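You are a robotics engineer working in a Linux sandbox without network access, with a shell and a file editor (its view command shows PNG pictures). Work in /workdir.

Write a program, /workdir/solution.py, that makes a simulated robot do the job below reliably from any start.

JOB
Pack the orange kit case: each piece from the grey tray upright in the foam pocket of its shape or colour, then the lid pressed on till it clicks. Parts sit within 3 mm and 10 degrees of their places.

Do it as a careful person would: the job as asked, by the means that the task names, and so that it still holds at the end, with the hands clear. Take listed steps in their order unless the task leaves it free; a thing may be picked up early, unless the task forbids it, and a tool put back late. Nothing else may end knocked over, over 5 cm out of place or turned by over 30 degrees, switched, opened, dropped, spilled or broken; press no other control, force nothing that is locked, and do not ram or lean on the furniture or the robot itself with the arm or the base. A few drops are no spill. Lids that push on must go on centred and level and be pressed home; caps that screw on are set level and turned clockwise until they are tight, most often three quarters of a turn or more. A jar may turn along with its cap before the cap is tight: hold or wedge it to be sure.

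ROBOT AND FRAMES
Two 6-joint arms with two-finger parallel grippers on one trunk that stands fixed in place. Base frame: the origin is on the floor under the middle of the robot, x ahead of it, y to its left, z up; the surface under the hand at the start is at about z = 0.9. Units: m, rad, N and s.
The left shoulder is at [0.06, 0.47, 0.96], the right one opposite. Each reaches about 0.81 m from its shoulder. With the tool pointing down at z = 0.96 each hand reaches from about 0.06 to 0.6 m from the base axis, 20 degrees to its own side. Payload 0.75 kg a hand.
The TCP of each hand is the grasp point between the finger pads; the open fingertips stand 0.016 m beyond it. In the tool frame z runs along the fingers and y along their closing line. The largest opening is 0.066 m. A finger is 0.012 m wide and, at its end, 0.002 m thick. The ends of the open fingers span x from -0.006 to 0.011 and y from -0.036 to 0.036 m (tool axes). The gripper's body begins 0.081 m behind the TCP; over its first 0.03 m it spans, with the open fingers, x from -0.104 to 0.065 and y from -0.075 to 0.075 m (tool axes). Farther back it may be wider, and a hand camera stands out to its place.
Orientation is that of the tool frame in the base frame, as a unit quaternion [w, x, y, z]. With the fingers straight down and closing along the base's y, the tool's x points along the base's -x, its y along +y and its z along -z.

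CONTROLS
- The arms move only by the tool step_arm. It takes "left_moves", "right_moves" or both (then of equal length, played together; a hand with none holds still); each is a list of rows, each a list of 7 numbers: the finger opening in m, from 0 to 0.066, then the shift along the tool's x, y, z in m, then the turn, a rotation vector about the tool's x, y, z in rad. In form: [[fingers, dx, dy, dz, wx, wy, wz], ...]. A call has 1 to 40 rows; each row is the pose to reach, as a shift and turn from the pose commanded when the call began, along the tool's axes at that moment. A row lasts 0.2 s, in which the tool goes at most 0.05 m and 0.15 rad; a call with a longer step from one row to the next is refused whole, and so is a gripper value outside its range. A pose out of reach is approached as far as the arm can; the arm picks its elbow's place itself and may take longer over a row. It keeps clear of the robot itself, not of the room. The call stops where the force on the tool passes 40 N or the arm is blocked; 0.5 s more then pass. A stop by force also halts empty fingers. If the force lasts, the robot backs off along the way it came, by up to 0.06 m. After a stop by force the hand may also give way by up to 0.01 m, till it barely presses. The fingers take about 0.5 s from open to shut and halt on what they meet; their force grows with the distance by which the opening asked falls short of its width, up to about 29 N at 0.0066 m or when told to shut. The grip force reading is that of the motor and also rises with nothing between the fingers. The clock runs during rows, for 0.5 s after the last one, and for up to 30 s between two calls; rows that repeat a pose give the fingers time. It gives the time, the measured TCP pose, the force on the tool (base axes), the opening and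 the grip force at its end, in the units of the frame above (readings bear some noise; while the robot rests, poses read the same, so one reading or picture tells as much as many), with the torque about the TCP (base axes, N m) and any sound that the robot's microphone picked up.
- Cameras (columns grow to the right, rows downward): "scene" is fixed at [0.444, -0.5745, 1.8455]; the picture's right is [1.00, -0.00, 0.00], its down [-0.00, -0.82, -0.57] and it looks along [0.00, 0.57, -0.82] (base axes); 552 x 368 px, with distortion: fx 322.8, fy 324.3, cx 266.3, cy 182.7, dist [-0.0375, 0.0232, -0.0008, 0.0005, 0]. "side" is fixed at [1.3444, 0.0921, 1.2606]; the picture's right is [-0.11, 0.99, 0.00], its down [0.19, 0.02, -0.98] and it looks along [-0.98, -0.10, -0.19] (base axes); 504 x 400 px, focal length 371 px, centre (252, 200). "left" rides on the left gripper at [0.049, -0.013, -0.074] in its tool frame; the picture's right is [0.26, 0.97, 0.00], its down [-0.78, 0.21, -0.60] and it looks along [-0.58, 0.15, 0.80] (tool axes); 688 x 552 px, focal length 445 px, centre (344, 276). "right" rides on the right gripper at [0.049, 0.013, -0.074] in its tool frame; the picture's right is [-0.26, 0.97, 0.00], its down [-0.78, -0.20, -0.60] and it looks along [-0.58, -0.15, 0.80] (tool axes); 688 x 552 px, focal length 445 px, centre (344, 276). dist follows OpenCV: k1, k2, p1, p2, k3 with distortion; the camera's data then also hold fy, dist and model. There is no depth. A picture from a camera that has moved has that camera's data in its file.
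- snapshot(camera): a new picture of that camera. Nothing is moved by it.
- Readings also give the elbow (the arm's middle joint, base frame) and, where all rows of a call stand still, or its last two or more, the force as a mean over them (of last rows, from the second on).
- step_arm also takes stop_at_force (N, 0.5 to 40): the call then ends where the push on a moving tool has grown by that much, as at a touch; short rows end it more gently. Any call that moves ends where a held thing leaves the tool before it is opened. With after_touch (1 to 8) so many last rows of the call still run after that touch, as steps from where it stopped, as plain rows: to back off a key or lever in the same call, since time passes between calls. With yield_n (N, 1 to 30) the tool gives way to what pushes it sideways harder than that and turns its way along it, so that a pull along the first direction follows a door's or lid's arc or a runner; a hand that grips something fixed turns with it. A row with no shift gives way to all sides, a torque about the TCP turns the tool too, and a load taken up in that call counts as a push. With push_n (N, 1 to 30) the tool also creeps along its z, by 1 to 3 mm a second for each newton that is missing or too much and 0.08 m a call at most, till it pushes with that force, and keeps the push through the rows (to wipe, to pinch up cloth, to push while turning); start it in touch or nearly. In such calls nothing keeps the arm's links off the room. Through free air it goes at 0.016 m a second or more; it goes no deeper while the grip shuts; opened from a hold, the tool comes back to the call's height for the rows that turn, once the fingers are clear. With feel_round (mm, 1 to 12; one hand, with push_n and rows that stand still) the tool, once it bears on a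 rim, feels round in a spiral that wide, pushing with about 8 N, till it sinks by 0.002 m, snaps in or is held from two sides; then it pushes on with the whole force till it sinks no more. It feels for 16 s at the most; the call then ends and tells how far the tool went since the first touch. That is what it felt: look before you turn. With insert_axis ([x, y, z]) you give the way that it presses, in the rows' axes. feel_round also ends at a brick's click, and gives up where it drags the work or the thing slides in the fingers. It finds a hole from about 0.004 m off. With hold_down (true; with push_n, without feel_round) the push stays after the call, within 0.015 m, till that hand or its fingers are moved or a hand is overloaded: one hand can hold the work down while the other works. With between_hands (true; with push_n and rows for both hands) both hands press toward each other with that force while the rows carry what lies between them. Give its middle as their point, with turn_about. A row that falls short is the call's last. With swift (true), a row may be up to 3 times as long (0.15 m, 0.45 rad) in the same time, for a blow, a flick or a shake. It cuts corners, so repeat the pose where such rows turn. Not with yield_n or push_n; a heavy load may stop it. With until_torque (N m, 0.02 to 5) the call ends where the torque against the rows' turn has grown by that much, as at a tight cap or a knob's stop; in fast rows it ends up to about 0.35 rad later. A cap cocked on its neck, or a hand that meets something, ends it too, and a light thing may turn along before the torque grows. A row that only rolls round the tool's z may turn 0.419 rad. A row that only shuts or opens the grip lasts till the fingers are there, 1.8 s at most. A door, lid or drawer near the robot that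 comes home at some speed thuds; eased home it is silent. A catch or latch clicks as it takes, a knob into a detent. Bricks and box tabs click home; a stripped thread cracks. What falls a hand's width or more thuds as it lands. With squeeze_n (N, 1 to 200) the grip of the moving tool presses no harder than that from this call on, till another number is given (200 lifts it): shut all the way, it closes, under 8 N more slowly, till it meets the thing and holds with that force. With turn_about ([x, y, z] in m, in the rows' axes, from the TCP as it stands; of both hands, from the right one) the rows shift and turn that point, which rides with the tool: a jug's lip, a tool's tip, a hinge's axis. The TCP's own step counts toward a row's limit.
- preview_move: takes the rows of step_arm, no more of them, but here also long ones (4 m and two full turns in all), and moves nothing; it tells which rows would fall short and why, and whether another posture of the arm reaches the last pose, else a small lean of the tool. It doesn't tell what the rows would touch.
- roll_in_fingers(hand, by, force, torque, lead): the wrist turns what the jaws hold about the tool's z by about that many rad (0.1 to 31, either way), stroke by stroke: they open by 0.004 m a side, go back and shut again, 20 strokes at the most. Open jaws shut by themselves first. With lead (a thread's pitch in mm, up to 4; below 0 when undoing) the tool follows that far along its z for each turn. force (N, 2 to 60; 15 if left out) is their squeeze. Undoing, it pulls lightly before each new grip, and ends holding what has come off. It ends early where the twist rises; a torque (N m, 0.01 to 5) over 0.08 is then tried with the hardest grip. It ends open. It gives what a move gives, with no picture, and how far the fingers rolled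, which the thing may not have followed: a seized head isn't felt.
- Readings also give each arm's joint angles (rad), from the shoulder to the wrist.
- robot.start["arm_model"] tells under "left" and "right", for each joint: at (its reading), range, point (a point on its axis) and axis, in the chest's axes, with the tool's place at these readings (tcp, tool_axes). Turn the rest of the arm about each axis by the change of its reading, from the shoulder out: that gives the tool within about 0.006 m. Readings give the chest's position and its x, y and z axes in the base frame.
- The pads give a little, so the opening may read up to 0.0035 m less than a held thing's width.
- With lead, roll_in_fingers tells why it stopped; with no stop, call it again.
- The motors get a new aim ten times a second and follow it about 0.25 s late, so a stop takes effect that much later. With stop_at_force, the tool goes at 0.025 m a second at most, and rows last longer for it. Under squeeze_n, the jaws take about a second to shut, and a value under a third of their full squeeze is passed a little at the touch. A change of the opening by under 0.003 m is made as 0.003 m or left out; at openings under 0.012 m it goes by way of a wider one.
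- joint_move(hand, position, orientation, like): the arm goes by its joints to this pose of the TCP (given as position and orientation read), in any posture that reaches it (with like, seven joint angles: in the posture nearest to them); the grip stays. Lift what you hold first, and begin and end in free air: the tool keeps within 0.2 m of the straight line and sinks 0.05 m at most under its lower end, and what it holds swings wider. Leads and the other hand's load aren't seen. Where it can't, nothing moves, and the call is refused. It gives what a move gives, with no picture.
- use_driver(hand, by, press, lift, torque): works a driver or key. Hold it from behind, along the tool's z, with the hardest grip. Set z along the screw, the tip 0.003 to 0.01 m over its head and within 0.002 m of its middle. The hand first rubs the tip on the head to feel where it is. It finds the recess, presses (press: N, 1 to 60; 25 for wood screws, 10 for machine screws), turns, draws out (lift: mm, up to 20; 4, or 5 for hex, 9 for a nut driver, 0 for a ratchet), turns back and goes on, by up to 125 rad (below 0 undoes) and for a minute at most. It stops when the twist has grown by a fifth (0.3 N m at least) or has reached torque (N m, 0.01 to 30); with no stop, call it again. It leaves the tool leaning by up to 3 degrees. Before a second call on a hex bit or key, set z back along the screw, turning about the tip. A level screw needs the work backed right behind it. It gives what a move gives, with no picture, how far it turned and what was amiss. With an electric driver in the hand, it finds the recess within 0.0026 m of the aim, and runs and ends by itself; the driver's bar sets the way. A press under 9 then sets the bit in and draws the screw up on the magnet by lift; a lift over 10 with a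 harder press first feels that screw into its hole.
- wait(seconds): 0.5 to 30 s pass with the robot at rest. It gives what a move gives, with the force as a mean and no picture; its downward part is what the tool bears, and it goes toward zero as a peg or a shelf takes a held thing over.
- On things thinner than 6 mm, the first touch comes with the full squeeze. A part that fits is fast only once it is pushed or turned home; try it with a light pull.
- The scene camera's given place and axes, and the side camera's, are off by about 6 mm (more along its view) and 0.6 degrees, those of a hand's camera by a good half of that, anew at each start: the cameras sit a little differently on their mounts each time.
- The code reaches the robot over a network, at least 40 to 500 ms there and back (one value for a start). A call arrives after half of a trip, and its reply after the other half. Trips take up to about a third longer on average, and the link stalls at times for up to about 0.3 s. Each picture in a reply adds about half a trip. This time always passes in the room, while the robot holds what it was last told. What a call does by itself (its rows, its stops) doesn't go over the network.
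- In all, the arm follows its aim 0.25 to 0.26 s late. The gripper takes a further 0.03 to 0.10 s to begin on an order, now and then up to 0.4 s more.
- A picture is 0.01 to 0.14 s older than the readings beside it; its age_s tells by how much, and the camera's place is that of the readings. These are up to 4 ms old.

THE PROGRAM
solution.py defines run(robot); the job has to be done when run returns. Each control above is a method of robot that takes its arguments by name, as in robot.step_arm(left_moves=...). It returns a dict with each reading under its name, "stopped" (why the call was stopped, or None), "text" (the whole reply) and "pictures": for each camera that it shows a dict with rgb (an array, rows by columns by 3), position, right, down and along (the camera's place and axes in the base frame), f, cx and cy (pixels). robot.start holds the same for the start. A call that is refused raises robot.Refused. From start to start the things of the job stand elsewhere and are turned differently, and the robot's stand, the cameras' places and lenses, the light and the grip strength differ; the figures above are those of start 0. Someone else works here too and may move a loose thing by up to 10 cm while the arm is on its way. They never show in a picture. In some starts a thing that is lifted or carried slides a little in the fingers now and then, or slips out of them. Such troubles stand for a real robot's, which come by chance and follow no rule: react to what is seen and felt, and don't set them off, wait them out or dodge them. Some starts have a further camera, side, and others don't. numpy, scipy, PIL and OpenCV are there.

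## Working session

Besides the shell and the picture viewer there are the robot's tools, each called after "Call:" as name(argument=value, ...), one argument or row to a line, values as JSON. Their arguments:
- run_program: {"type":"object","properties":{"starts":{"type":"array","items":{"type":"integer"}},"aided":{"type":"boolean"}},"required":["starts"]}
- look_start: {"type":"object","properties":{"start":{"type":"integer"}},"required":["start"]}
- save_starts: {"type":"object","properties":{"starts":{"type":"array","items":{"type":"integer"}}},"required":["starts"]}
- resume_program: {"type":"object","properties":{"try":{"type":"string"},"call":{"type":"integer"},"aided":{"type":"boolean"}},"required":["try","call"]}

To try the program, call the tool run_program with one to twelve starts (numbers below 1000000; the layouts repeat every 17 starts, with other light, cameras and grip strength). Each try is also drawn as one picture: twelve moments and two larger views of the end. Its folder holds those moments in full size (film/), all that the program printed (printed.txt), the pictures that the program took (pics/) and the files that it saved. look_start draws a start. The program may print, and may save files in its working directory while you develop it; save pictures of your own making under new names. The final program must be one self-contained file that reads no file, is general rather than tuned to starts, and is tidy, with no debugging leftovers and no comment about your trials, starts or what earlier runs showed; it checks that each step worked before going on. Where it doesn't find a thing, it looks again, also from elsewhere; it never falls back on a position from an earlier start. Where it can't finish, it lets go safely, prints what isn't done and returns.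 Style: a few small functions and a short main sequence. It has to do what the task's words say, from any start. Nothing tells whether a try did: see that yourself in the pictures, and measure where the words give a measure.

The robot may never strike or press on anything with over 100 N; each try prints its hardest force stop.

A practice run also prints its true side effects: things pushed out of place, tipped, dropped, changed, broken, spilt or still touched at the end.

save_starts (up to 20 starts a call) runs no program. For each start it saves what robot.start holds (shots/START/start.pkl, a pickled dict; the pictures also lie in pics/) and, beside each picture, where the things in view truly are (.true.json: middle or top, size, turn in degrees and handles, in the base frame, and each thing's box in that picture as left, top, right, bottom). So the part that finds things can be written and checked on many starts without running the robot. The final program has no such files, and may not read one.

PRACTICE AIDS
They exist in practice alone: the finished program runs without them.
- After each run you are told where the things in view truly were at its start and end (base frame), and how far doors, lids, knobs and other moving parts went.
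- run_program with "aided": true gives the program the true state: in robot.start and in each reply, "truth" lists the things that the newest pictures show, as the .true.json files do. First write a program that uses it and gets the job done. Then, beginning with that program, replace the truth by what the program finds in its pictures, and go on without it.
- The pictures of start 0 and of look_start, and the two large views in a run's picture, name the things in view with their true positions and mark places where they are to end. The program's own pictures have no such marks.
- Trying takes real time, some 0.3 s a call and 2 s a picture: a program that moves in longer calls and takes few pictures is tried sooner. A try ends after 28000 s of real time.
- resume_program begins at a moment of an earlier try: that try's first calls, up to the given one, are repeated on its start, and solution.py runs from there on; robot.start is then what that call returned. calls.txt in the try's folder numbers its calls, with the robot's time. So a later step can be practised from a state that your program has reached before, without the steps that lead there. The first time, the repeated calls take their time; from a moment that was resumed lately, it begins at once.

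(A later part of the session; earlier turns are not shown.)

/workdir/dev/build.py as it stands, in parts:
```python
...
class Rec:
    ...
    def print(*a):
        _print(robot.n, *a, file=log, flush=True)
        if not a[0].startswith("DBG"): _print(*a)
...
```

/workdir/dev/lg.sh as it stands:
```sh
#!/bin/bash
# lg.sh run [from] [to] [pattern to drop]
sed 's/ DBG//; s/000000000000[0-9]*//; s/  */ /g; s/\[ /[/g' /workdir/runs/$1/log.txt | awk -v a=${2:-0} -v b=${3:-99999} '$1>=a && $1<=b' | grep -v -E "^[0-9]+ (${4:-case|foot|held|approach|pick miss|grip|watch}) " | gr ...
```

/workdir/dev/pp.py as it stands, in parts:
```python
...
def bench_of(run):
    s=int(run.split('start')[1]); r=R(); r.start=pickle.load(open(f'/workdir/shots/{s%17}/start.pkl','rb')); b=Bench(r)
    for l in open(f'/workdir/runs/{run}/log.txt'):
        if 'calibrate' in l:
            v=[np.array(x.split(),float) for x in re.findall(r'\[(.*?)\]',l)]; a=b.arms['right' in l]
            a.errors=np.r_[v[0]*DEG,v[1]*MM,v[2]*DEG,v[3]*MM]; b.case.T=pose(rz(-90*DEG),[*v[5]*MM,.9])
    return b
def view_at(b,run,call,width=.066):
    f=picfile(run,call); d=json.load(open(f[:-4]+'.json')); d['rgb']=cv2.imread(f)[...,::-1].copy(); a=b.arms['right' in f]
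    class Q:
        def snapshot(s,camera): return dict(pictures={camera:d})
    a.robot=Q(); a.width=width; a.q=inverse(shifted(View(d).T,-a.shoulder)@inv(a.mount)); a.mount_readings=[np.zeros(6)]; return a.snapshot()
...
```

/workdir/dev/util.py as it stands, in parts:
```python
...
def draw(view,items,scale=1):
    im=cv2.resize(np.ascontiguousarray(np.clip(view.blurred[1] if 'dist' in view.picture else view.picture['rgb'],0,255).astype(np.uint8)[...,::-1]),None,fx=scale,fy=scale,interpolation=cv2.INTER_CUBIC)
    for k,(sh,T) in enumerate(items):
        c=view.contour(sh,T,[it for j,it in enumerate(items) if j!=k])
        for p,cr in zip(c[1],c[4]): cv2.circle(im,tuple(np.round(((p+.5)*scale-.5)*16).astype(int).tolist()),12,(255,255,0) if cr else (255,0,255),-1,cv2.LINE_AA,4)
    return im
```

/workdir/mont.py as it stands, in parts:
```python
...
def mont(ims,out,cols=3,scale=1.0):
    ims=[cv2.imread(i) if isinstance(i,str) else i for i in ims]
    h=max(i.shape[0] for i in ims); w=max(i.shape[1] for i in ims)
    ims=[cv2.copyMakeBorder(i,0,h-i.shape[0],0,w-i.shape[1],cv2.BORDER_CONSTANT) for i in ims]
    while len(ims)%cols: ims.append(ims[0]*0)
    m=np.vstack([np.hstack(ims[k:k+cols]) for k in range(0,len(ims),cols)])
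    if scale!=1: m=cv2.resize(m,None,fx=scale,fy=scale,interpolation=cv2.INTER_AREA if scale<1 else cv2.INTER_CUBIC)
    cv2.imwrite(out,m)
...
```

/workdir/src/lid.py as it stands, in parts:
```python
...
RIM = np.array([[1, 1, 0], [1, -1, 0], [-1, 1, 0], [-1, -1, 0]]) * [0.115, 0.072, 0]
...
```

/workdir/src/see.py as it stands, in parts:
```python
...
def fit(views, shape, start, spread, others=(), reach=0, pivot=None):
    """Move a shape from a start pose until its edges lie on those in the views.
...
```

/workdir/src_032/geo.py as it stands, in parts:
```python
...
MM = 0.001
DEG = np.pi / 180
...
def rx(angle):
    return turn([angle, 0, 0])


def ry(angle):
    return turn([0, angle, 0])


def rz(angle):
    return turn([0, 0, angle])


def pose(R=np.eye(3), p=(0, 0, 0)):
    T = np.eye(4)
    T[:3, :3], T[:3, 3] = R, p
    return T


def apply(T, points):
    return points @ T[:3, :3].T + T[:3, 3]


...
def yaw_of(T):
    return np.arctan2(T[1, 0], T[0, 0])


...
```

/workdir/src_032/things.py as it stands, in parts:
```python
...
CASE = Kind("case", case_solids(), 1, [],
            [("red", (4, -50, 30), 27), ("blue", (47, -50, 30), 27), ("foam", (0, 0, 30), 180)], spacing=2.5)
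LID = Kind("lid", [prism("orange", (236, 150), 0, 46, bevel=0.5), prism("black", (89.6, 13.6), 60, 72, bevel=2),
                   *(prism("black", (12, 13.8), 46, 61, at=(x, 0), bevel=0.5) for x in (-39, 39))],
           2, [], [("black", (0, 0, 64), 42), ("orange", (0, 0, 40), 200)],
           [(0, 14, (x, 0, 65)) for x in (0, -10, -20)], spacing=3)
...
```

```bash
cd /workdir/dev; ./lg.sh 035_start45 470 620 "case|pick miss|grip" | uniq | cut -c1-120 | head -90; python pp.py 035_start34 278; cp ../v/a.png ../v/b.png; python pp.py 035_start45 453 458 465 467 470; python -c "
import cv2,numpy as np
a=cv2.imread('/workdir/v/a.png'); b=cv2.imread('/workdir/v/b.png'); a[-b.shape[0]:,-b.shape[1]:]=b; cv2.imwrite('/workdir/v/a.png',a)"
```

```text
470 held lid 0.15 0.38 148 [-0.2 -3.1 0.7 -1.9 -0.8 -4.5]
474 set down [2.2 1.3 2. ]
478 found case [537.4 22.4 915.4] 0 0.51 1433
480 locate case 0.53 1157 True [537.5 22.5 915.7] 0.0
482 locate lid 0.7 400 False [517.6 -277.9 935.1] 0.4
484 locate lid 0.62 427 True [517.5 -278. 935.1] 0.0
484 hop lid right slant 55 0.014 12.6 True [537.5 22.5]
486 approach 0.31 235 [0.4 -0.3 0.2 0.4 -0.7 0.4]
491 held lid 0.34 0.36 155 [-0.4 -0.5 -1.1 0.3 -0.4 -0.5]
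498 watch 0.51 541 [-4.1 0.7 -1.2 -1.9 -5.5 -6.5]
498 rim [4.4 -1.1 63.1] [56.3 54. 72.2 69.9]
501 watch 0.43 522 [2.9 -0.3 0.4 1.8 4.6 2.1]
501 rim [-9.8 -2.3 43.9] [41.4 50.3 37.5 46.3]
503 watch 0.37 520 [-0. -0. 0.2 -0.8 2. 1.1]
503 rim [-6.3 -3.5 40.9] [33.5 41.3 40.5 48.3]
505 watch 0.39 529 [-2.1 1.1 -0.8 -0.5 0.6 -0.8]
505 rim [-3.7 -0.4 25.5] [23.8 22.8 28.1 27.2]
509 watch 0.51 541 [0.8 -0.8 0.4 0.6 -4.6 -1. ]
509 rim [3.2 -0.4 69. ] [70. 71.2 66.7 68. ]
513 watch 0.37 528 [1.9 -1.6 -0.1 -2.6 7.1 -18.4]
513 rim [-5.4 -3.3 29. ] [30.6 27. 31.1 27.5]
515 watch 0.27 546 [0.9 -4.3 -0.5 11.4 -2.7 -11.2]
515 rim [9.8 -5.3 14.1] [10.2 9.3 18.9 18. ]
517 watch 0.28 535 [0.6 -5.6 -0.3 4.3 0.3 0.4]
517 rim [0.6 2.5 -2.2] [-7.9 4.2 -8.5 3.5]
518 press 10 [0.9 1.1 13.1] [0.1 0.4 0.4 -2.8 1.1 2.4] False
519 press 15 [-0.4 0.6 18.7] [-0.1 0.6 0.7 -4.2 0. 1.8] False
520 press 20 [-3. -1.7 18.4] [-1.3 1.8 1.1 -6. -1.2 -9.5] False
521 press 25 [-2.2 -0.4 25. ] [-1.6 1.6 1.3 -6.1 -1.5 -9.9] False
522 press 30 [-3.2 -2.8 26.6] [-2. 1.5 1.6 -7.3 -2.6 -10.5] False
523 press 35 [-3.8 -3. 31.3] [-2.4 2.1 1.8 -8.2 -2.9 -15.3] False
524 STOP step_arm stopped in row 3 (right hand): the force on the tool passed its limit at 44 N (the readings are from a
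527 watch 0.13 485 [-0.3 -2.4 -1. 4.4 0.8 5.1]
532 held lid 0.04 0.1 237 [1.9 -0.8 0.8 -4.5 -3.8 -6.2]
535 set down [1.6 -0.2 -2.7]
539 found case [536.8 21.1 915.5] 0 0.51 1446
541 locate case 0.53 1156 True [536.7 21.1 915.7] 0.0
543 locate lid 0.68 396 False [527.2 -274. 935.1] 0.5
545 locate lid 0.61 409 True [527. -273.9 934.9] 0.0
545 hop lid right slant 55 0.014 11.1 True [536.7 21.1]
547 approach 0.25 227 [0.4 -0.4 0.2 -0.2 -0.6 -0.1]
551 found lid [527.3 -274. 936.1] 1 0.62 308
553 locate lid 0.67 417 True [526.7 -273.5 934.5] 0.0
553 hop lid right slant 55 0.014 10.9 True [536.7 21.1]
555 approach 0.3 227 [0.5 -0.3 0.3 0. -0.7 0.8]
559 found lid [527.4 -274.2 936. ] 1 0.66 387
561 locate lid 0.67 419 True [526.8 -273.6 934.5] 0.0
561 hop lid right slant 55 0.014 10.9 True [536.7 21.1]
563 approach 0.31 228 [0.4 -0.3 0.3 0.1 -0.9 0.7]
569 held lid 0.37 0.42 130 [0.4 0.2 0.4 0.9 -0. -3.5]
576 watch 0.49 542 [-0.8 -0.9 0.4 -0.8 -0.1 -3.1]
576 rim [0.2 -0.8 64. ] [66.6 65.5 62.5 61.4]
578 watch 0.49 546 [0.3 -0.2 0. 0.9 1.4 1.7]
578 rim [4.3 3. 57. ] [49.3 54.8 59.2 64.7]
582 watch 0.44 542 [-0.1 0.1 -0. 0.5 0.5 0.5]
582 rim [2.7 3.3 40.9] [33.1 40.7 41. 48.7]
584 watch 0.32 527 [-2.9 0.5 0.1 0. 1.6 0. ]
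584 rim [-3.9 -0.2 25.6] [28.7 28.5 22.8 22.6]
588 watch 0.49 543 [1.1 -0.7 0.4 0.3 -3.5 -0.6]
588 rim [3.1 0. 70.4] [68.9 67. 73.8 72. ]
591 watch 0.42 549 [0.1 0.8 -0.1 0.2 0.6 -0. ]
591 rim [3.2 -3.3 42.6] [41.9 36. 49.2 43.3]
593 watch 0.4 549 [0.1 -0.1 0.2 -0.2 0.1 0.2]
593 rim [2.7 -3.2 40. ] [39.3 31.9 48. 40.6]
595 watch 0.32 526 [-2.3 1. -0.5 -0.7 2. 0.2]
595 rim [-3.3 -1.2 26.1] [28.1 27.7 24.5 24.1]
599 watch 0.46 544 [0.1 -1.4 0.4 0.6 -4.9 -3.6]
599 rim [6.2 2.9 70.5] [72.5 67.4 73.5 68.4]
601 watch 0.44 540 [-0. -0. -0.1 -0.1 -0.5 -0.1]
601 rim [4.2 2.1 43.2] [35.3 43.4 43. 51.2]
602 Stopped by an error: TimeoutError('budget')
602 Traceback (most recent call last):
605 held lid 0.21 0.42 163 [-1. -0.6 1.5 2.1 -0.3 0. ]
608 set down [1.4 0.4 3.7]
611 Not in place: lid
```

View /workdir/v/a.png

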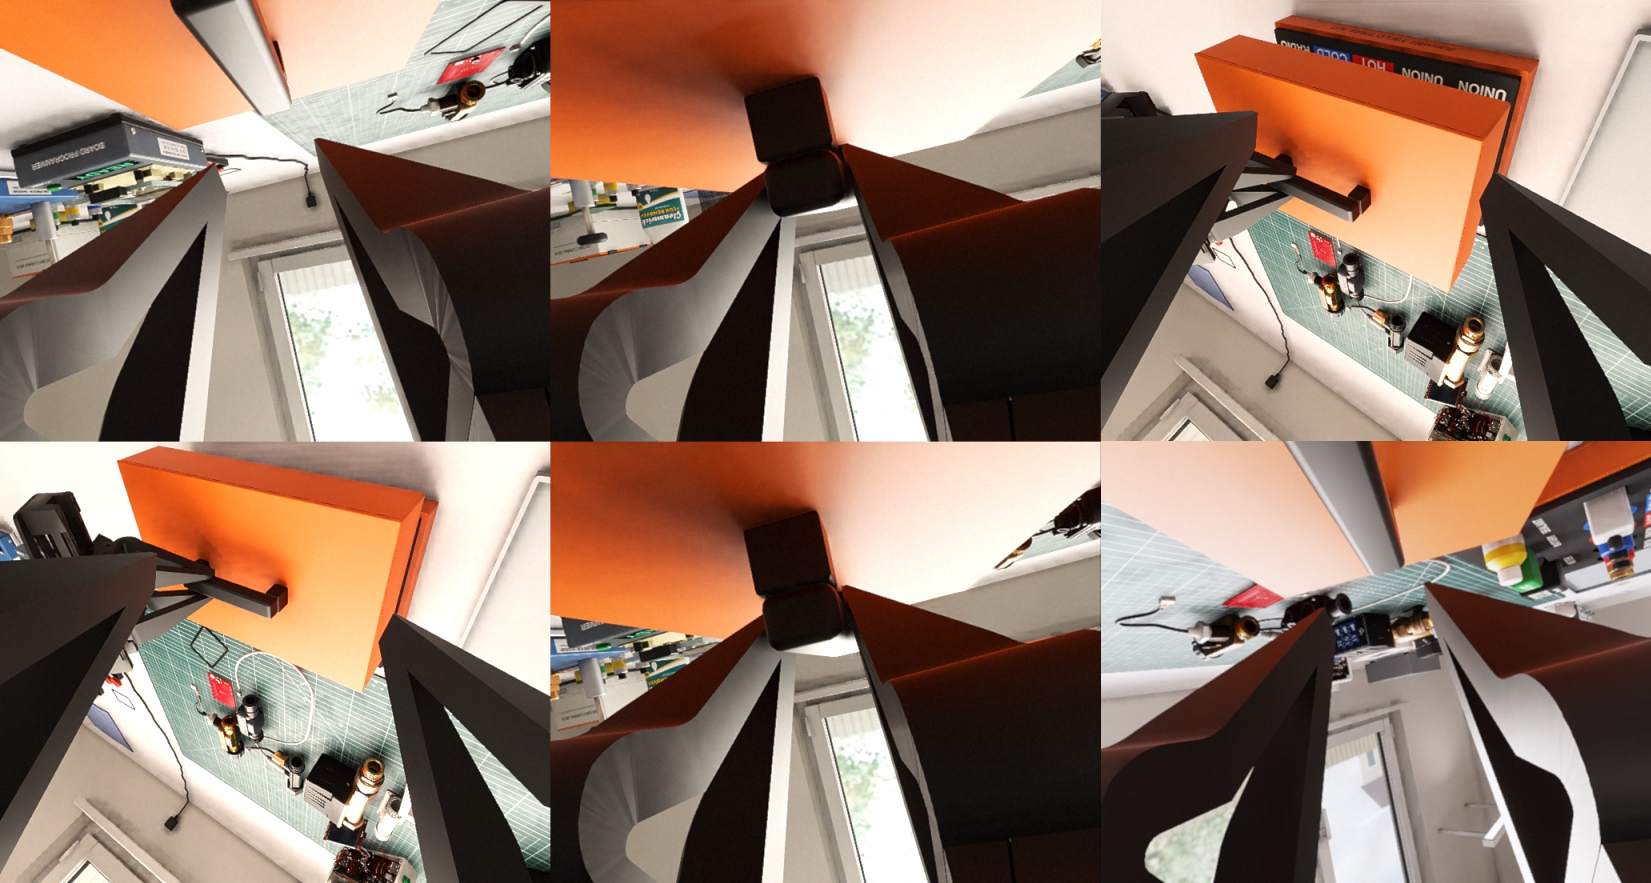

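```bash
cd /workdir/dev; cat > u36.py <<'E'
from pp import *
np.set_printoptions(precision=1,suppress=True,linewidth=160)
run='035_start45'; b=bench_of(run); b.case.T=pose(rz(-89.3*DEG),[.5372,.022,.9])
ims=[]
for c in (467,503,505,513,582,584,593,595):
    v=view_at(b,run,c)
    ms=[fit([v],LID.shape,b.case.T@pose(ry(p*DEG)@rx(r*DEG),[0,0,z*MM]),[.08]*3+[.01]*3,reach=24) for p in (-8,0,8) for r in (-5,0,5) for z in (25,35,45)]
    m=max(ms,key=lambda m:m.quality); m=fit([v],LID.shape,m.T,[.08]*3+[.01]*3,reach=6)
    k=fit([v],CASE.shape,b.case.T,[0.005, 0.005, 0.03, 0.01, 0.01, 0.002],[(LID.shape,m.T)],12)
    L=inv(k.T)@m.T
    print(c,round(m.quality,2),round(k.quality,2),L[:3,3]/MM,apply(L,RIM)[:,2]/MM,round(yaw_of(L)/DEG,1),(k.T-b.case.T)[:3,3]/MM)
    ims.append(draw(v,[(LID.shape,m.T)],1)[:400,:560])
mont(ims,'/workdir/v/a.png',3,1)
E
python u36.py; grep -h " approach " ../runs/03[245]_*/log.txt | sed 's/.*approach //; s/[][]//g' | awk '$1<0.36{print}' | sort -n | uniq | awk '{printf "%s %s (%s %s %s) | ",$1,$2,$6,$7,$8}'
```

```text
467 0.47 0.53 [  5.1 -15.3  31.6] [33.6 33.1 30.1 29.6] -0.4 [0.4 0.1 0. ]
503 0.37 0.78 [-6.3 -3.2 41.5] [48.3 41.4 41.6 34.7] 0.3 [ 0.8  0.1 -1.2]
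505 0.4 0.74 [-0.1  0.4 25.6] [25.2 25.4 25.9 26. ] -0.2 [ 1.   0.  -1.4]
513 0.41 0.77 [-0.1 -0.6 27.9] [24.9 28.7 27.2 31. ] 0.0 [ 0.7 -0.5 -1.8]
582 0.44 0.64 [ 2.8  3.6 41.2] [33.1 41.4 41.  49.3] 0.0 [-0.2 -1.3 -1. ]
584 0.34 0.81 [ -2.  -11.9  16. ] [ 8.7 33.6 -1.6 23.3] -1.0 [ 0.3 -0.4 -0.4]
593 0.39 0.72 [ 2.7 -2.9 40.9] [39.8 33.3 48.6 42.1] 0.1 [ 0.7 -0.6 -1.5]
595 0.33 0.79 [-4.  -8.6 29.4] [36.6 22.5 36.2 22.1] -0.0 [ 3.1  2.8 -0.4]
0.01 246 (-2.6 3.9 -0.7) | 0.02 237 (-2.6 1.1 -0.1) | 0.04 136 (-3.2 2.5 -1.3) | 0.06 108 (-6.4 1.5 0.1) | 0.09 333 (8. 0. 2.1) | 0.1 335 (3.5 -0.4 -1.6) | 0.15 216 (-0.3 0.7 0.6) | 0.15 217 (-0.3 -0.2 0.7) | 0.15 218 (-0.5 1. 0.3) | 0.16 214 (-0.2 0.8 0.5) | 0.16 217 (-0.3 1. 0.2) | 0.17 218 (-0.2 0.9 0.2) | 0.2 216 (0.3 0.8 0.4) | 0.25 227 (-0.2 -0.6 -0.1) | 0.28 270 (0.3 0.1 0.6) | 0.3 192 (-1. -1.5 -3.1) | 0.3 227 (0. -0.7 0.8) | 0.31 174 (2.2 0.8 -1.1) | 0.31 189 (-1.4 1. -1.) | 0.31 218 (1.1 -0.5 1.2) | 0.31 228 (0.1 -0.9 0.7) | 0.31 235 (0.4 -0.7 0.4) | 0.34 144 (0.8 1.5 3.8) | 0.34 279 (1.5 0.1 -0.2) | 0.35 114 (1.8 1.3 -3.1) | 0.35 217 (0.5 1.4 0.9) | 
```

View /workdir/v/a.png

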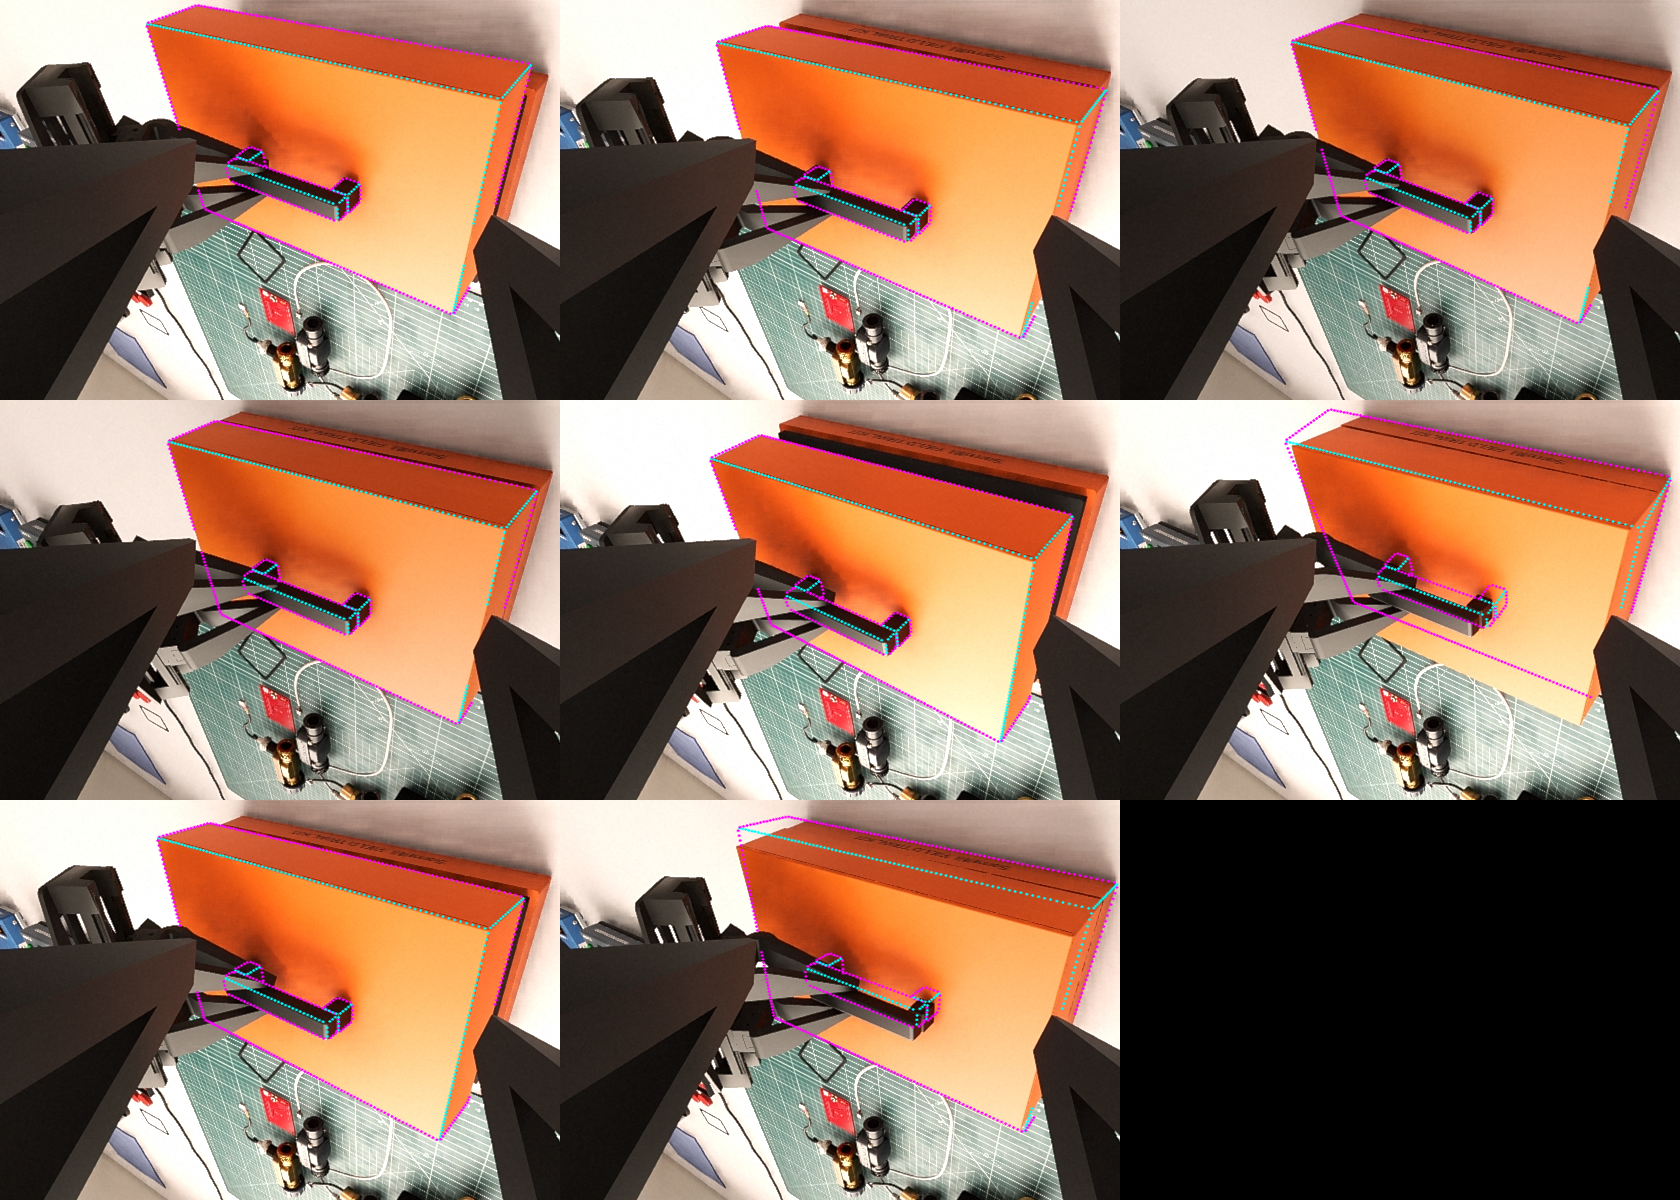

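```bash
cd /workdir; ls; wc -l src/*; cat src/lid.py src/task.py
```

```text
__pycache__
dev
mont.py
pics
runs
shots
solution.py
src
src_032
start0
v
      0 src/__pycache__
    235 src/arm.py
    214 src/bench.py
     62 src/calib.py
     97 src/find.py
     79 src/geo.py
    159 src/handle.py
      6 src/head.txt
     75 src/lid.py
     77 src/plan.py
    180 src/see.py
     97 src/shape.py
    181 src/task.py
     74 src/things.py
   1536 total
from handle import *
# ---------------------------------------------------------------- the lid

RIM = np.array([[1, 1, 0], [1, -1, 0], [-1, 1, 0], [-1, -1, 0]]) * [0.115, 0.072, 0]


def stand_by(bench, watcher):
    """Bring the free hand to where its camera sees two sides of the case from its own side."""
    target = apply(bench.case.T, 0.035 * UP)
    poses, q = watcher.viewpoints(target, 0.34)
    rays = unit((poses @ watcher.camera)[:, :3, 3] - target)
    wanted = unit(np.array([-1, np.sign(watcher.shoulder[1]), 1.1]))
    watcher.opening = OPEN
    watcher.travel(poses[(rays @ wanted - 0.03 * norm(q - watcher.q, axis=1)).argmax()])


def watch(bench, arm, watcher):
    """Note where the free hand sees the held lid and the case. False if either is not there."""
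    view = watcher.snapshot()
    match = fit([view], LID.shape, arm.tool @ arm.held, [0.04] * 3 + [0.006] * 3, reach=24)
    print("DBG watch", round(match.quality, 2), match.count, twist_between(arm.tool @ arm.held, match.T, match.T[:3, 3]) / ([DEG] * 3 + [MM] * 3))
    if match.quality < 0.17 or arm.width < 0.008:
        return False
    arm.hold(bench.lid, inv(arm.tool) @ match.T)
    return bench.see_case([view]) is not None


def is_seated(bench):
    print("DBG rim", (inv(bench.case.T) @ bench.lid.T)[:3, 3] / MM, apply(inv(bench.case.T) @ bench.lid.T, RIM)[:, 2] / MM)
    return apply(inv(bench.case.T) @ bench.lid.T, RIM)[:, 2].max() < (LID_SEAT + 4) * MM


def hook_on(bench, arm, watcher, place, corner):
    """Dip one corner of the lid beside the foam, draw it in and lay the lid level. False if sight is lost."""
    def tool_at(out, height, tilt=1):
        outward = np.sign(corner)
        R = turn(np.cross(UP, outward * [2, 3, 0]) * tilt * DEG)
        lid = pose(R, corner - R @ corner + out * MM * outward)
        return bench.case.T @ levelled(place, height * MM) @ lid @ inv(arm.held)

    for stage in ((0, 70, 0), (3, 35), (3, 33)):
        arm.settle(tool_at(*stage), 2.5 * MM, apply(arm.held, RIM), tries=3)
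        if not watch(bench, arm, watcher):
            return False
        is_seated(bench)  # DBG
    path = [arm.tool, tool_at(3, 21), tool_at(-6, 21), tool_at(-6, 13, 0), tool_at(0, 10, 0)]
    arm.drive([arm.leg(A, B, 0.003) for A, B in zip(path, path[1:])], free=False)
    return watch(bench, arm, watcher)


def press_home(arm):
    """Bear down on the lid, harder and harder, until it clicks."""
    rest = arm.q
    for force in range(10, 45, 5):
        if arm.clicked or not arm.play([arm.aim_for(rest, force=force)] * 3):
            break
        print("DBG press", force, arm.force, twist_between(arm.tool_at(rest), arm.tool, arm.tool[:3, 3]) / ([DEG] * 3 + [MM] * 3), arm.clicked)
    arm.play([arm.aim_for(rest)] * 3)
    return arm.clicked


def fit_lid(bench, lid, arm, place):
    """Put the held lid on the case (place: in the case's frame), press it home and let go. False if it is not on."""
    watcher, arm.clicked = bench.other(arm), False
    stand_by(bench, watcher)
    if bench.see_case([watcher.snapshot()]) is not None:
        arm.travel(bench.case.T @ levelled(place, 70 * MM) @ inv(arm.held))
        for corner in RIM[[0, 1, 0, 2]]:
            if not hook_on(bench, arm, watcher, place, corner) or (is_seated(bench) and press_home(arm)):
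                break
    if arm.clicked:
        release(arm, lid, arm.width)
        lid.packed = True
    watcher.park()
    return lid.packed
from lid import *
# ---------------------------------------------------------------- packing

PIECE_AREA, LID_AREA = np.array([[[-0.3, -0.28], [0.18, 0.63]], [[-0.3, -0.52], [0.18, 0.2]]])  # round the case


def prepare(bench):
    """Park the arms, find the case, calibrate both arms on it and map the bare table."""
    for arm in bench.arms:
        arm.park()
    for _ in range(3):
        scene = View(bench.robot.snapshot(camera="scene")["pictures"]["scene"])
        seen = bench.spot(bench.case, scene)
        bench.case.T = seen and seen.T
        case = levelled(bench.case.T, TABLE) if bench.search(bench.case.near, [bench.case]) else None
        for arm, spread in zip(bench.arms[::-1], (0.01, 0.0002)):
            if case is not None:
                bench.use(arm)
                case = calibrate(arm, case, spread)
        if case is not None:
            bench.case.T, bench.case.view, bench.lid.area = case, None, case[:2, 3] + LID_AREA
            for piece in bench.pieces:
                piece.area = case[:2, 3] + PIECE_AREA
            bench.bare = bare_table(scene.placed(case @ inv(seen.T) @ scene.T) if seen else scene, case)
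            return True
    return False


def draw_case_in(bench):
    """If the empty case stands far off, hook the shut fingers into a pocket and draw it up to 4 cm nearer."""
    arm, goal = bench.arms[1], max(bench.case.T[0, 3] - 0.04, 0.52)
    for _ in range(3):
        if (pull := np.array([goal - bench.case.T[0, 3], 0, 0]))[0] > -0.012:
            return
        pocket = apply(bench.case.T, np.array([4, -30, FOAM_TOP - 6]) * MM)
        R = pointing(np.arctan2(*(pocket - arm.shoulder)[1::-1]) / DEG, 35)
        hook = pose(R, pocket - R @ PINCH)
        bench.use(arm)
        arm.opening = 0
        arm.travel(shifted(hook, 0.025 * UP))
        arm.settle(shifted(hook, 0.02 * UP), 1.5 * MM)
        arm.move(hook, 0.005, free=False)
        print("DBG hook", (arm.tool - hook)[:3, 3] / MM, arm.force)
        arm.move(shifted(hook, pull - [0.008, 0, 0]), 0.005, free=False)
        print("DBG hook", (arm.tool - hook)[:3, 3] / MM, arm.force)
        arm.move(shifted(arm.tool, [0.003, 0, 0.03]), 0.01, free=False)
        bench.place_case(shifted(bench.case.T, pull))
        if bench.see_case([bench.look(bench.case.centre, 0.27)]) is None:
            bench.find_case()


def stops(bench, thing):
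    """Poses in which a thing could rest: the lid turned where it is, a piece on the bare table before the case."""
    (points, radius), kind, others = bench.bare, thing.kind, bench.others(thing)
    if kind is LID:
        turned = [thing.T @ pose(rz(angle * DEG)) for angle in (-30, -15, 15, 30)]
        return [T for T in turned if clearance(apply(T, kind.shape.edges[:, :3]), others).min() > 0.015]
    if not len(points):
        return []
    radius = np.minimum(radius, np.min([s.distance(apply(inv(T), points + 0.01 * UP)) for s, T in others], axis=0))
    found, ways = [], [kind.resting(STANDING, yaw * DEG, 0) for yaw in range(0, 360 // kind.folds, 15)]
    if lean_of(thing.T) > 45 * DEG:
        ways += [kind.resting(kind.rests[0], yaw * DEG, 0) for yaw in range(0, 360, 45)]
    for y in bench.case.T[1, 3] + np.array([-0.09, -0.02, 0.05, 0.12]):
        middle = points[(radius - 0.4 * abs(points[:, 1] - y)).argmax()]
        for T in ways:
            T = shifted(T, middle - apply(T, kind.shape.centre) * [1, 1, 0])
            nearest = norm(apply(T, kind.shape.corners[::3])[:, None, :2] - points[:, :2], axis=2).argmin(1)
            if radius[nearest].min() > 0.012:
                found.append(T)
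    return found


def next_hop(bench, thing):
    """The way to carry a piece next: into its pocket, or to a stop where it can be taken hold of anew."""
    route = bench.arms, thing.kind, thing.T, [bench.case.T @ shifted(thing.seat, 0.006 * UP)]
    room = bench.others(thing), thing.area, min(thing.setbacks, 3) * 2.5 * MM
    hop = plan(*route, [], *room)
    return hop if hop and hop.cost < 9 else plan(*route, stops(bench, thing), *room)


def check_seats(bench, pieces):
    """Look from two sides whether these pieces stand on their pockets' floors; those that don't count as loose."""
    sights, view = [], None
    for _ in range(4):
        middle, distance = np.mean([p.centre for p in pieces], axis=0), 0.2 if len(pieces) == 1 else 0.27
        view = bench.look(middle, distance, about=pieces[0], unlike=view)
        if (seen := view and bench.see_case([view])) is None:
            sights = []
            bench.find_case()
        elif len(sights := sights + [(view, seen)]) == 2:
            break
    views = [view.placed(bench.case.T @ inv(seen) @ view.T) for view, seen in sights]
    for piece in pieces:
        match = fit(views, piece.kind.shape, piece.T, [0.04, 0.04, 0.03, 0.001, 0.001, 0.005], bench.others(piece), 12)
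        print("DBG seated", piece.kind.name, round(match.quality, 2), match.count, twist_between(piece.T, match.T, piece.T[:3, 3]) / ([DEG] * 3 + [MM] * 3))
        off = abs(match.T - piece.T)[:3, 3].max()
        if not views or match.quality > 0.28 and off < (3 + min(piece.setbacks, 2)) * MM and lean_of(match.T) < 6 * DEG:
            continue
        if len(pieces) > 1:
            check_seats(bench, [piece])
        else:
            piece.near, piece.T, piece.packed, piece.setbacks = piece.centre, None, False, piece.setbacks + 1


def claim_seat(bench, thing):
    """Count a piece as packed if it stands in a pocket of its kind already."""
    for other in bench.pieces:
        seat = bench.case.T @ other.seat
        if other.kind is thing.kind and not other.packed and abs(thing.T - seat)[:3, 3].max() < 4 * MM and lean_of(thing.T) < 6 * DEG:
            thing.seat, other.seat = other.seat, thing.seat
            thing.T, thing.packed = pose(levelled(thing.T)[:3, :3], seat[:3, 3]), True
    return thing.packed


def carry(bench, thing):
    """Take a thing into its place or one stop nearer to it. False if that failed; what would not go in is put back."""
    if not bench.locate(thing):
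        return False
    if claim_seat(bench, thing) or not (hop := next_hop(bench, thing)):
        return thing.packed
    arm, place, spares = hop.arm, inv(bench.case.T) @ hop.place, stops(bench, thing)
    G = inv(thing.T) @ hop.pick; print("DBG hop", thing.kind.name, arm.side, "slant", round(np.arctan2(-G[2, 0], -G[2, 2]) / DEG), hop.width, round(hop.cost, 1), hop.last, hop.place[:2, 3] / MM)
    if not pick(bench, thing, hop):
        return False
    if hop.last and (fit_lid if thing is bench.lid else insert)(bench, thing, arm, place):
        return True
    return arm.thing and set_down(bench, arm, [thing.origin if hop.last else hop.place] + spares) and not hop.last


def pack(bench):
    """Put each piece into its pocket; one that gives trouble waits till the others have had their turn."""
    for _ in range(36):
        if all(piece.packed for piece in bench.pieces):
            check_seats(bench, bench.pieces)
        loose = sorted((p for p in bench.pieces if not p.packed and p.setbacks < 7), key=lambda p: p.setbacks)
        if not loose:
            break
        missing = [piece for piece in loose if piece.T is None and piece.setbacks < 4]
        if missing and not bench.search(missing[0].near, missing):
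            for piece in missing:
                piece.setbacks += 2 * (piece.T is None)
            continue
        if not carry(bench, piece := loose[0]):
            piece.setbacks += 1
        elif piece.packed:
            check_seats(bench, [piece])
    return all(piece.packed for piece in bench.pieces)


def close(bench):
    for _ in range(7):
        if not bench.lid.packed and not carry(bench, bench.lid):
            bench.lid.setbacks += 1
            if bench.lid.T is not None:
                bench.find_case()
    return bench.lid.packed


def withdraw(bench):
    """Put back what a hand still holds, and park both arms."""
    for arm in bench.arms:
        if arm.thing:
            set_down(bench, arm, [arm.thing.origin])
        arm.park()


def run(robot):
    bench = Bench(robot)
    try:
        if prepare(bench):
            bench.locate(bench.lid)
            draw_case_in(bench)
            if pack(bench):
                close(bench)
    except Exception as error:
        print("Stopped by an error:", repr(error))
        import traceback, sys; print("DBG", traceback.format_exc())
    withdraw(bench)
    undone = [thing.kind.name for thing in bench.pieces + [bench.lid] if not thing.packed]
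    print("Not in place: " + ", ".join(undone) if undone else "The case is packed and its lid has clicked shut.")wc: src/__pycache__: Is a directory
```

```bash
cd /workdir; cat src/handle.py
```

```text
from bench import *
# ---------------------------------------------------------------- picking up and setting down

PINCH = np.array([0.003, 0, 0.005])
IN_HAND = [0.01, 0.08, 0.02, 0.004, 0.001, 0.004]  # how a thing may slide between the fingers


def load_pose(view, kind, held):
    """A held thing's pose in the tool's frame: where it was, unless the view shows that it has slid, or slid far."""
    def fit_from(T, spread=IN_HAND, reach=24):
        return fit([view], kind.shape, T, spread, reach=reach, pivot=PINCH)

    def merit(match):
        return match.quality * match.count ** 0.5 * (abs(apply(match.T @ inv(held), PINCH)[1]) < 2 * MM)

    kept, slid = fit_from(held, [0.005] * 3 + [0.001] * 3, 0), fit_from(held)
    best = slid if slid.quality > 1.03 * kept.quality else kept
    print("DBG held", kind.name, round(kept.quality, 2), round(slid.quality, 2), best.count, twist_between(held, best.T, PINCH) / ([DEG] * 3 + [MM] * 3))
    if best.quality > 0.45 or kind is LID:
        return best.T
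    tried = [fit_from(twisted(held, [0, pitch * DEG, 0, x * MM, 0, z * MM], PINCH))
             for pitch in range(-30, 31, 10) for x in range(-15, 16, 5) for z in range(0, 25, 6)]
    far = max((fit_from(match.T) for match in sorted(tried, key=merit)[-8:]), key=merit)
    print("DBG far" + " slid" * int(far.quality > 0.4 and merit(far) > 1.4 * merit(best)), round(far.quality, 2), far.count, round(merit(far) / (merit(best) + 1e-9), 2), twist_between(held, far.T, PINCH) / ([DEG] * 3 + [MM] * 3))
    return far.T if far.quality > 0.4 and merit(far) > 1.4 * merit(best) else best.T


def see_load(arm, view):
    """Note how the held thing sits between the fingers in a view, and mask it there. False if it is gone."""
    thing = arm.thing
    if arm.width < 0.008:
        print("DBG lost", thing.kind.name)
        arm.grip(OPEN)
        thing.near, thing.T, thing.view = levelled(arm.tool, TABLE)[:3, 3], None, None
        return False
    arm.hold(thing, load_pose(view.placed(arm.camera), thing.kind, arm.held))
    view.cover(apply(thing.T, thing.kind.shape.corners), 4)
    return True


def pick(bench, thing, hop):
    """Take a thing and lift it. False if it is not where it was, or the fingers did not get it."""
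    arm, grasp, shape = hop.arm, inv(thing.T) @ hop.pick, thing.kind.shape
    bench.use(arm)
    arm.opening = min(hop.width + 2 * PLAY, OPEN)
    arm.travel(shifted(hop.pick, 0.04 * UP))
    match = fit([arm.snapshot()], shape, thing.T, [0.005, 0.005, 0.02, 0.004, 0.004, 0.002], bench.others(thing), 24)
    print("DBG approach", round(match.quality, 2), match.count, twist_between(thing.T, match.T, thing.centre) / ([DEG] * 3 + [MM] * 3))
    if match.quality < 0.3:
        thing.T = thing.view = None
        return False
    target = match.T @ grasp
    arm.settle(shifted(target, 0.032 * UP), 2.5 * MM)
    arm.move(target, 0.01, free=False)
    print("DBG pick miss", (apply(arm.tool, FINGERTIP) - apply(target, FINGERTIP)) / MM)
    if arm.miss(target) < 7 * MM and arm.force[2] < 10 and arm.settle(target, 2.3 * MM, tries=4):
        held, thing.origin = inv(arm.tool) @ match.T, match.T
        arm.grip(0)
        print("DBG grip", arm.width, hop.width, arm.reply[arm.side + "_grip_force"], (apply(arm.tool, FINGERTIP) - apply(target, FINGERTIP)) / MM)
        if -0.005 < arm.width - hop.width < 0.004:
            arm.hold(thing, shifted(held, (inv(grasp) - held)[:3, 3] * [0, 1, 0]))
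            arm.move(arm.raised(arm.tool), 0.015)
            return see_load(arm, arm.snapshot())
    release(arm, thing, max(hop.width, arm.width * (arm.opening == 0)))
    return False


def release(arm, thing, width):
    """Open the fingers a little and lift them off."""
    arm.grip(width + 2 * PLAY)
    arm.move(arm.raised(shifted(arm.tool, 0.02 * UP)), 0.012, free=False)
    thing.view = None


def within_reach(bench, arm, places):
    """The first place, or if the load has slid so that it is out of reach, the easiest like turn of any; else None."""
    thing, grasp = arm.thing, Grasp(inv(arm.held), arm.width, 0)
    if slack(arm.joints_for(places[0] @ grasp.T)) > -0.02:
        return places[0]
    costs, tools = zip(*(reach_costs(arm, thing.kind, [grasp], T, 0.03, bench.others(thing), thing.area, 0.003)
                         for T in places))
    print("DBG out of reach", np.min(costs))
    return tools[np.argmin(costs)][0] @ arm.held if np.isfinite(costs).any() else None


def set_down(bench, arm, places):
    """Put the held thing down, at the first of these places if the arm gets there. False if it was lost on the way."""
    thing, place = arm.thing, places[0]
    for attempt in range(3):
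        bench.use(arm)
        if (reached := within_reach(bench, arm, places)) is not None:
            place = reached
        arm.travel(shifted(place, 0.025 * UP) @ inv(arm.held))
        if not see_load(arm, arm.snapshot()):
            return False
        if attempt == 2 or within_reach(bench, arm, [place]) is place:
            arm.settle(shifted(place, 0.008 * UP) @ inv(arm.held), 2 * MM, arm.held[:3, 3])
            arm.move(shifted(place, -0.002 * UP) @ inv(arm.held), 0.004, free=False)
            print("DBG set down", (thing.T - place)[:3, 3] / MM)
            if norm((thing.T - place)[:3, 3]) < 0.025:
                break
            places = places[1:] + places[:1]
    release(arm, thing, arm.width)
    return True


def feel_round(arm):
    """Press down lightly and feel round for the way in."""
    rows, down = [[0.0] * 7] * 5, (arm.aim[:3, :3].T @ -UP).tolist()
    arm.note(arm.robot.step_arm(**{arm.side + "_moves": rows}, push_n=10, feel_round=4, insert_axis=down), lost=True)


def bring_over(bench, arm, place):
    """Look at the case with the piece in hand and bring the piece over its place there. Gives the case as seen."""
    def hover():
        return bench.case.T @ levelled(place, (FOAM_TOP + 9) * MM) @ inv(arm.held)

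    view = bench.look(apply(bench.case.T, place[:3, 3] * [0.8, 0.5, 2]), 0.21, [arm], toward=arm.joints_for(hover()))
    if not (view and see_load(arm, view)):
        return None
    if bench.see_case([view], arm.thing) is None:
        bench.find_case()
    elif slack(arm.joints_for(hover())) > -0.02:
        arm.travel(hover())
        if see_load(arm, close := arm.snapshot()):
            return bench.see_case([view, close], arm.thing)
    return None


def insert(bench, thing, arm, place):
    """Lower the held piece into its pocket (place: in the case's frame) and let go. False if it did not go in."""
    def tool_at(height):
        return case @ levelled(place, height * MM) @ inv(arm.held)

    def depth():
        print("DBG foot", (inv(case) @ arm.tool @ arm.held)[:3, 3] / MM - [*place[:2, 3] / MM, FOAM_TOP], turn_of(arm.tool @ inv(tool_at(0))) / DEG, arm.force)
        return FOAM_TOP - (inv(case) @ thing.T)[2, 3] / MM

    for attempt in range(5):
        over = arm.thing and within_reach(bench, arm, [bench.case.T @ levelled(place, (FOAM_TOP + 9) * MM)])
        if over is None:
            break
        place = levelled(inv(bench.case.T) @ over, POCKET_FLOOR * MM)
        if (case := bring_over(bench, arm, place)) is None:
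            continue
        if arm.settle(tool_at(FOAM_TOP + 5), 1.2 * MM, arm.held[:3, 3]) or depth() > -9:
            depth()  # DBG
            arm.move(tool_at(FOAM_TOP - 9), 0.004, free=False)
        if attempt > 0 and depth() < -6:
            break
        if attempt > 0 and depth() < 1.5:
            feel_round(arm)
        if depth() > 1.5:
            arm.move(tool_at(POCKET_FLOOR + 3), 0.005, free=False)
        if depth() > 6:
            release(arm, thing, arm.width)
            thing.T, thing.packed = bench.case.T @ place, True
            return True
    return False
```

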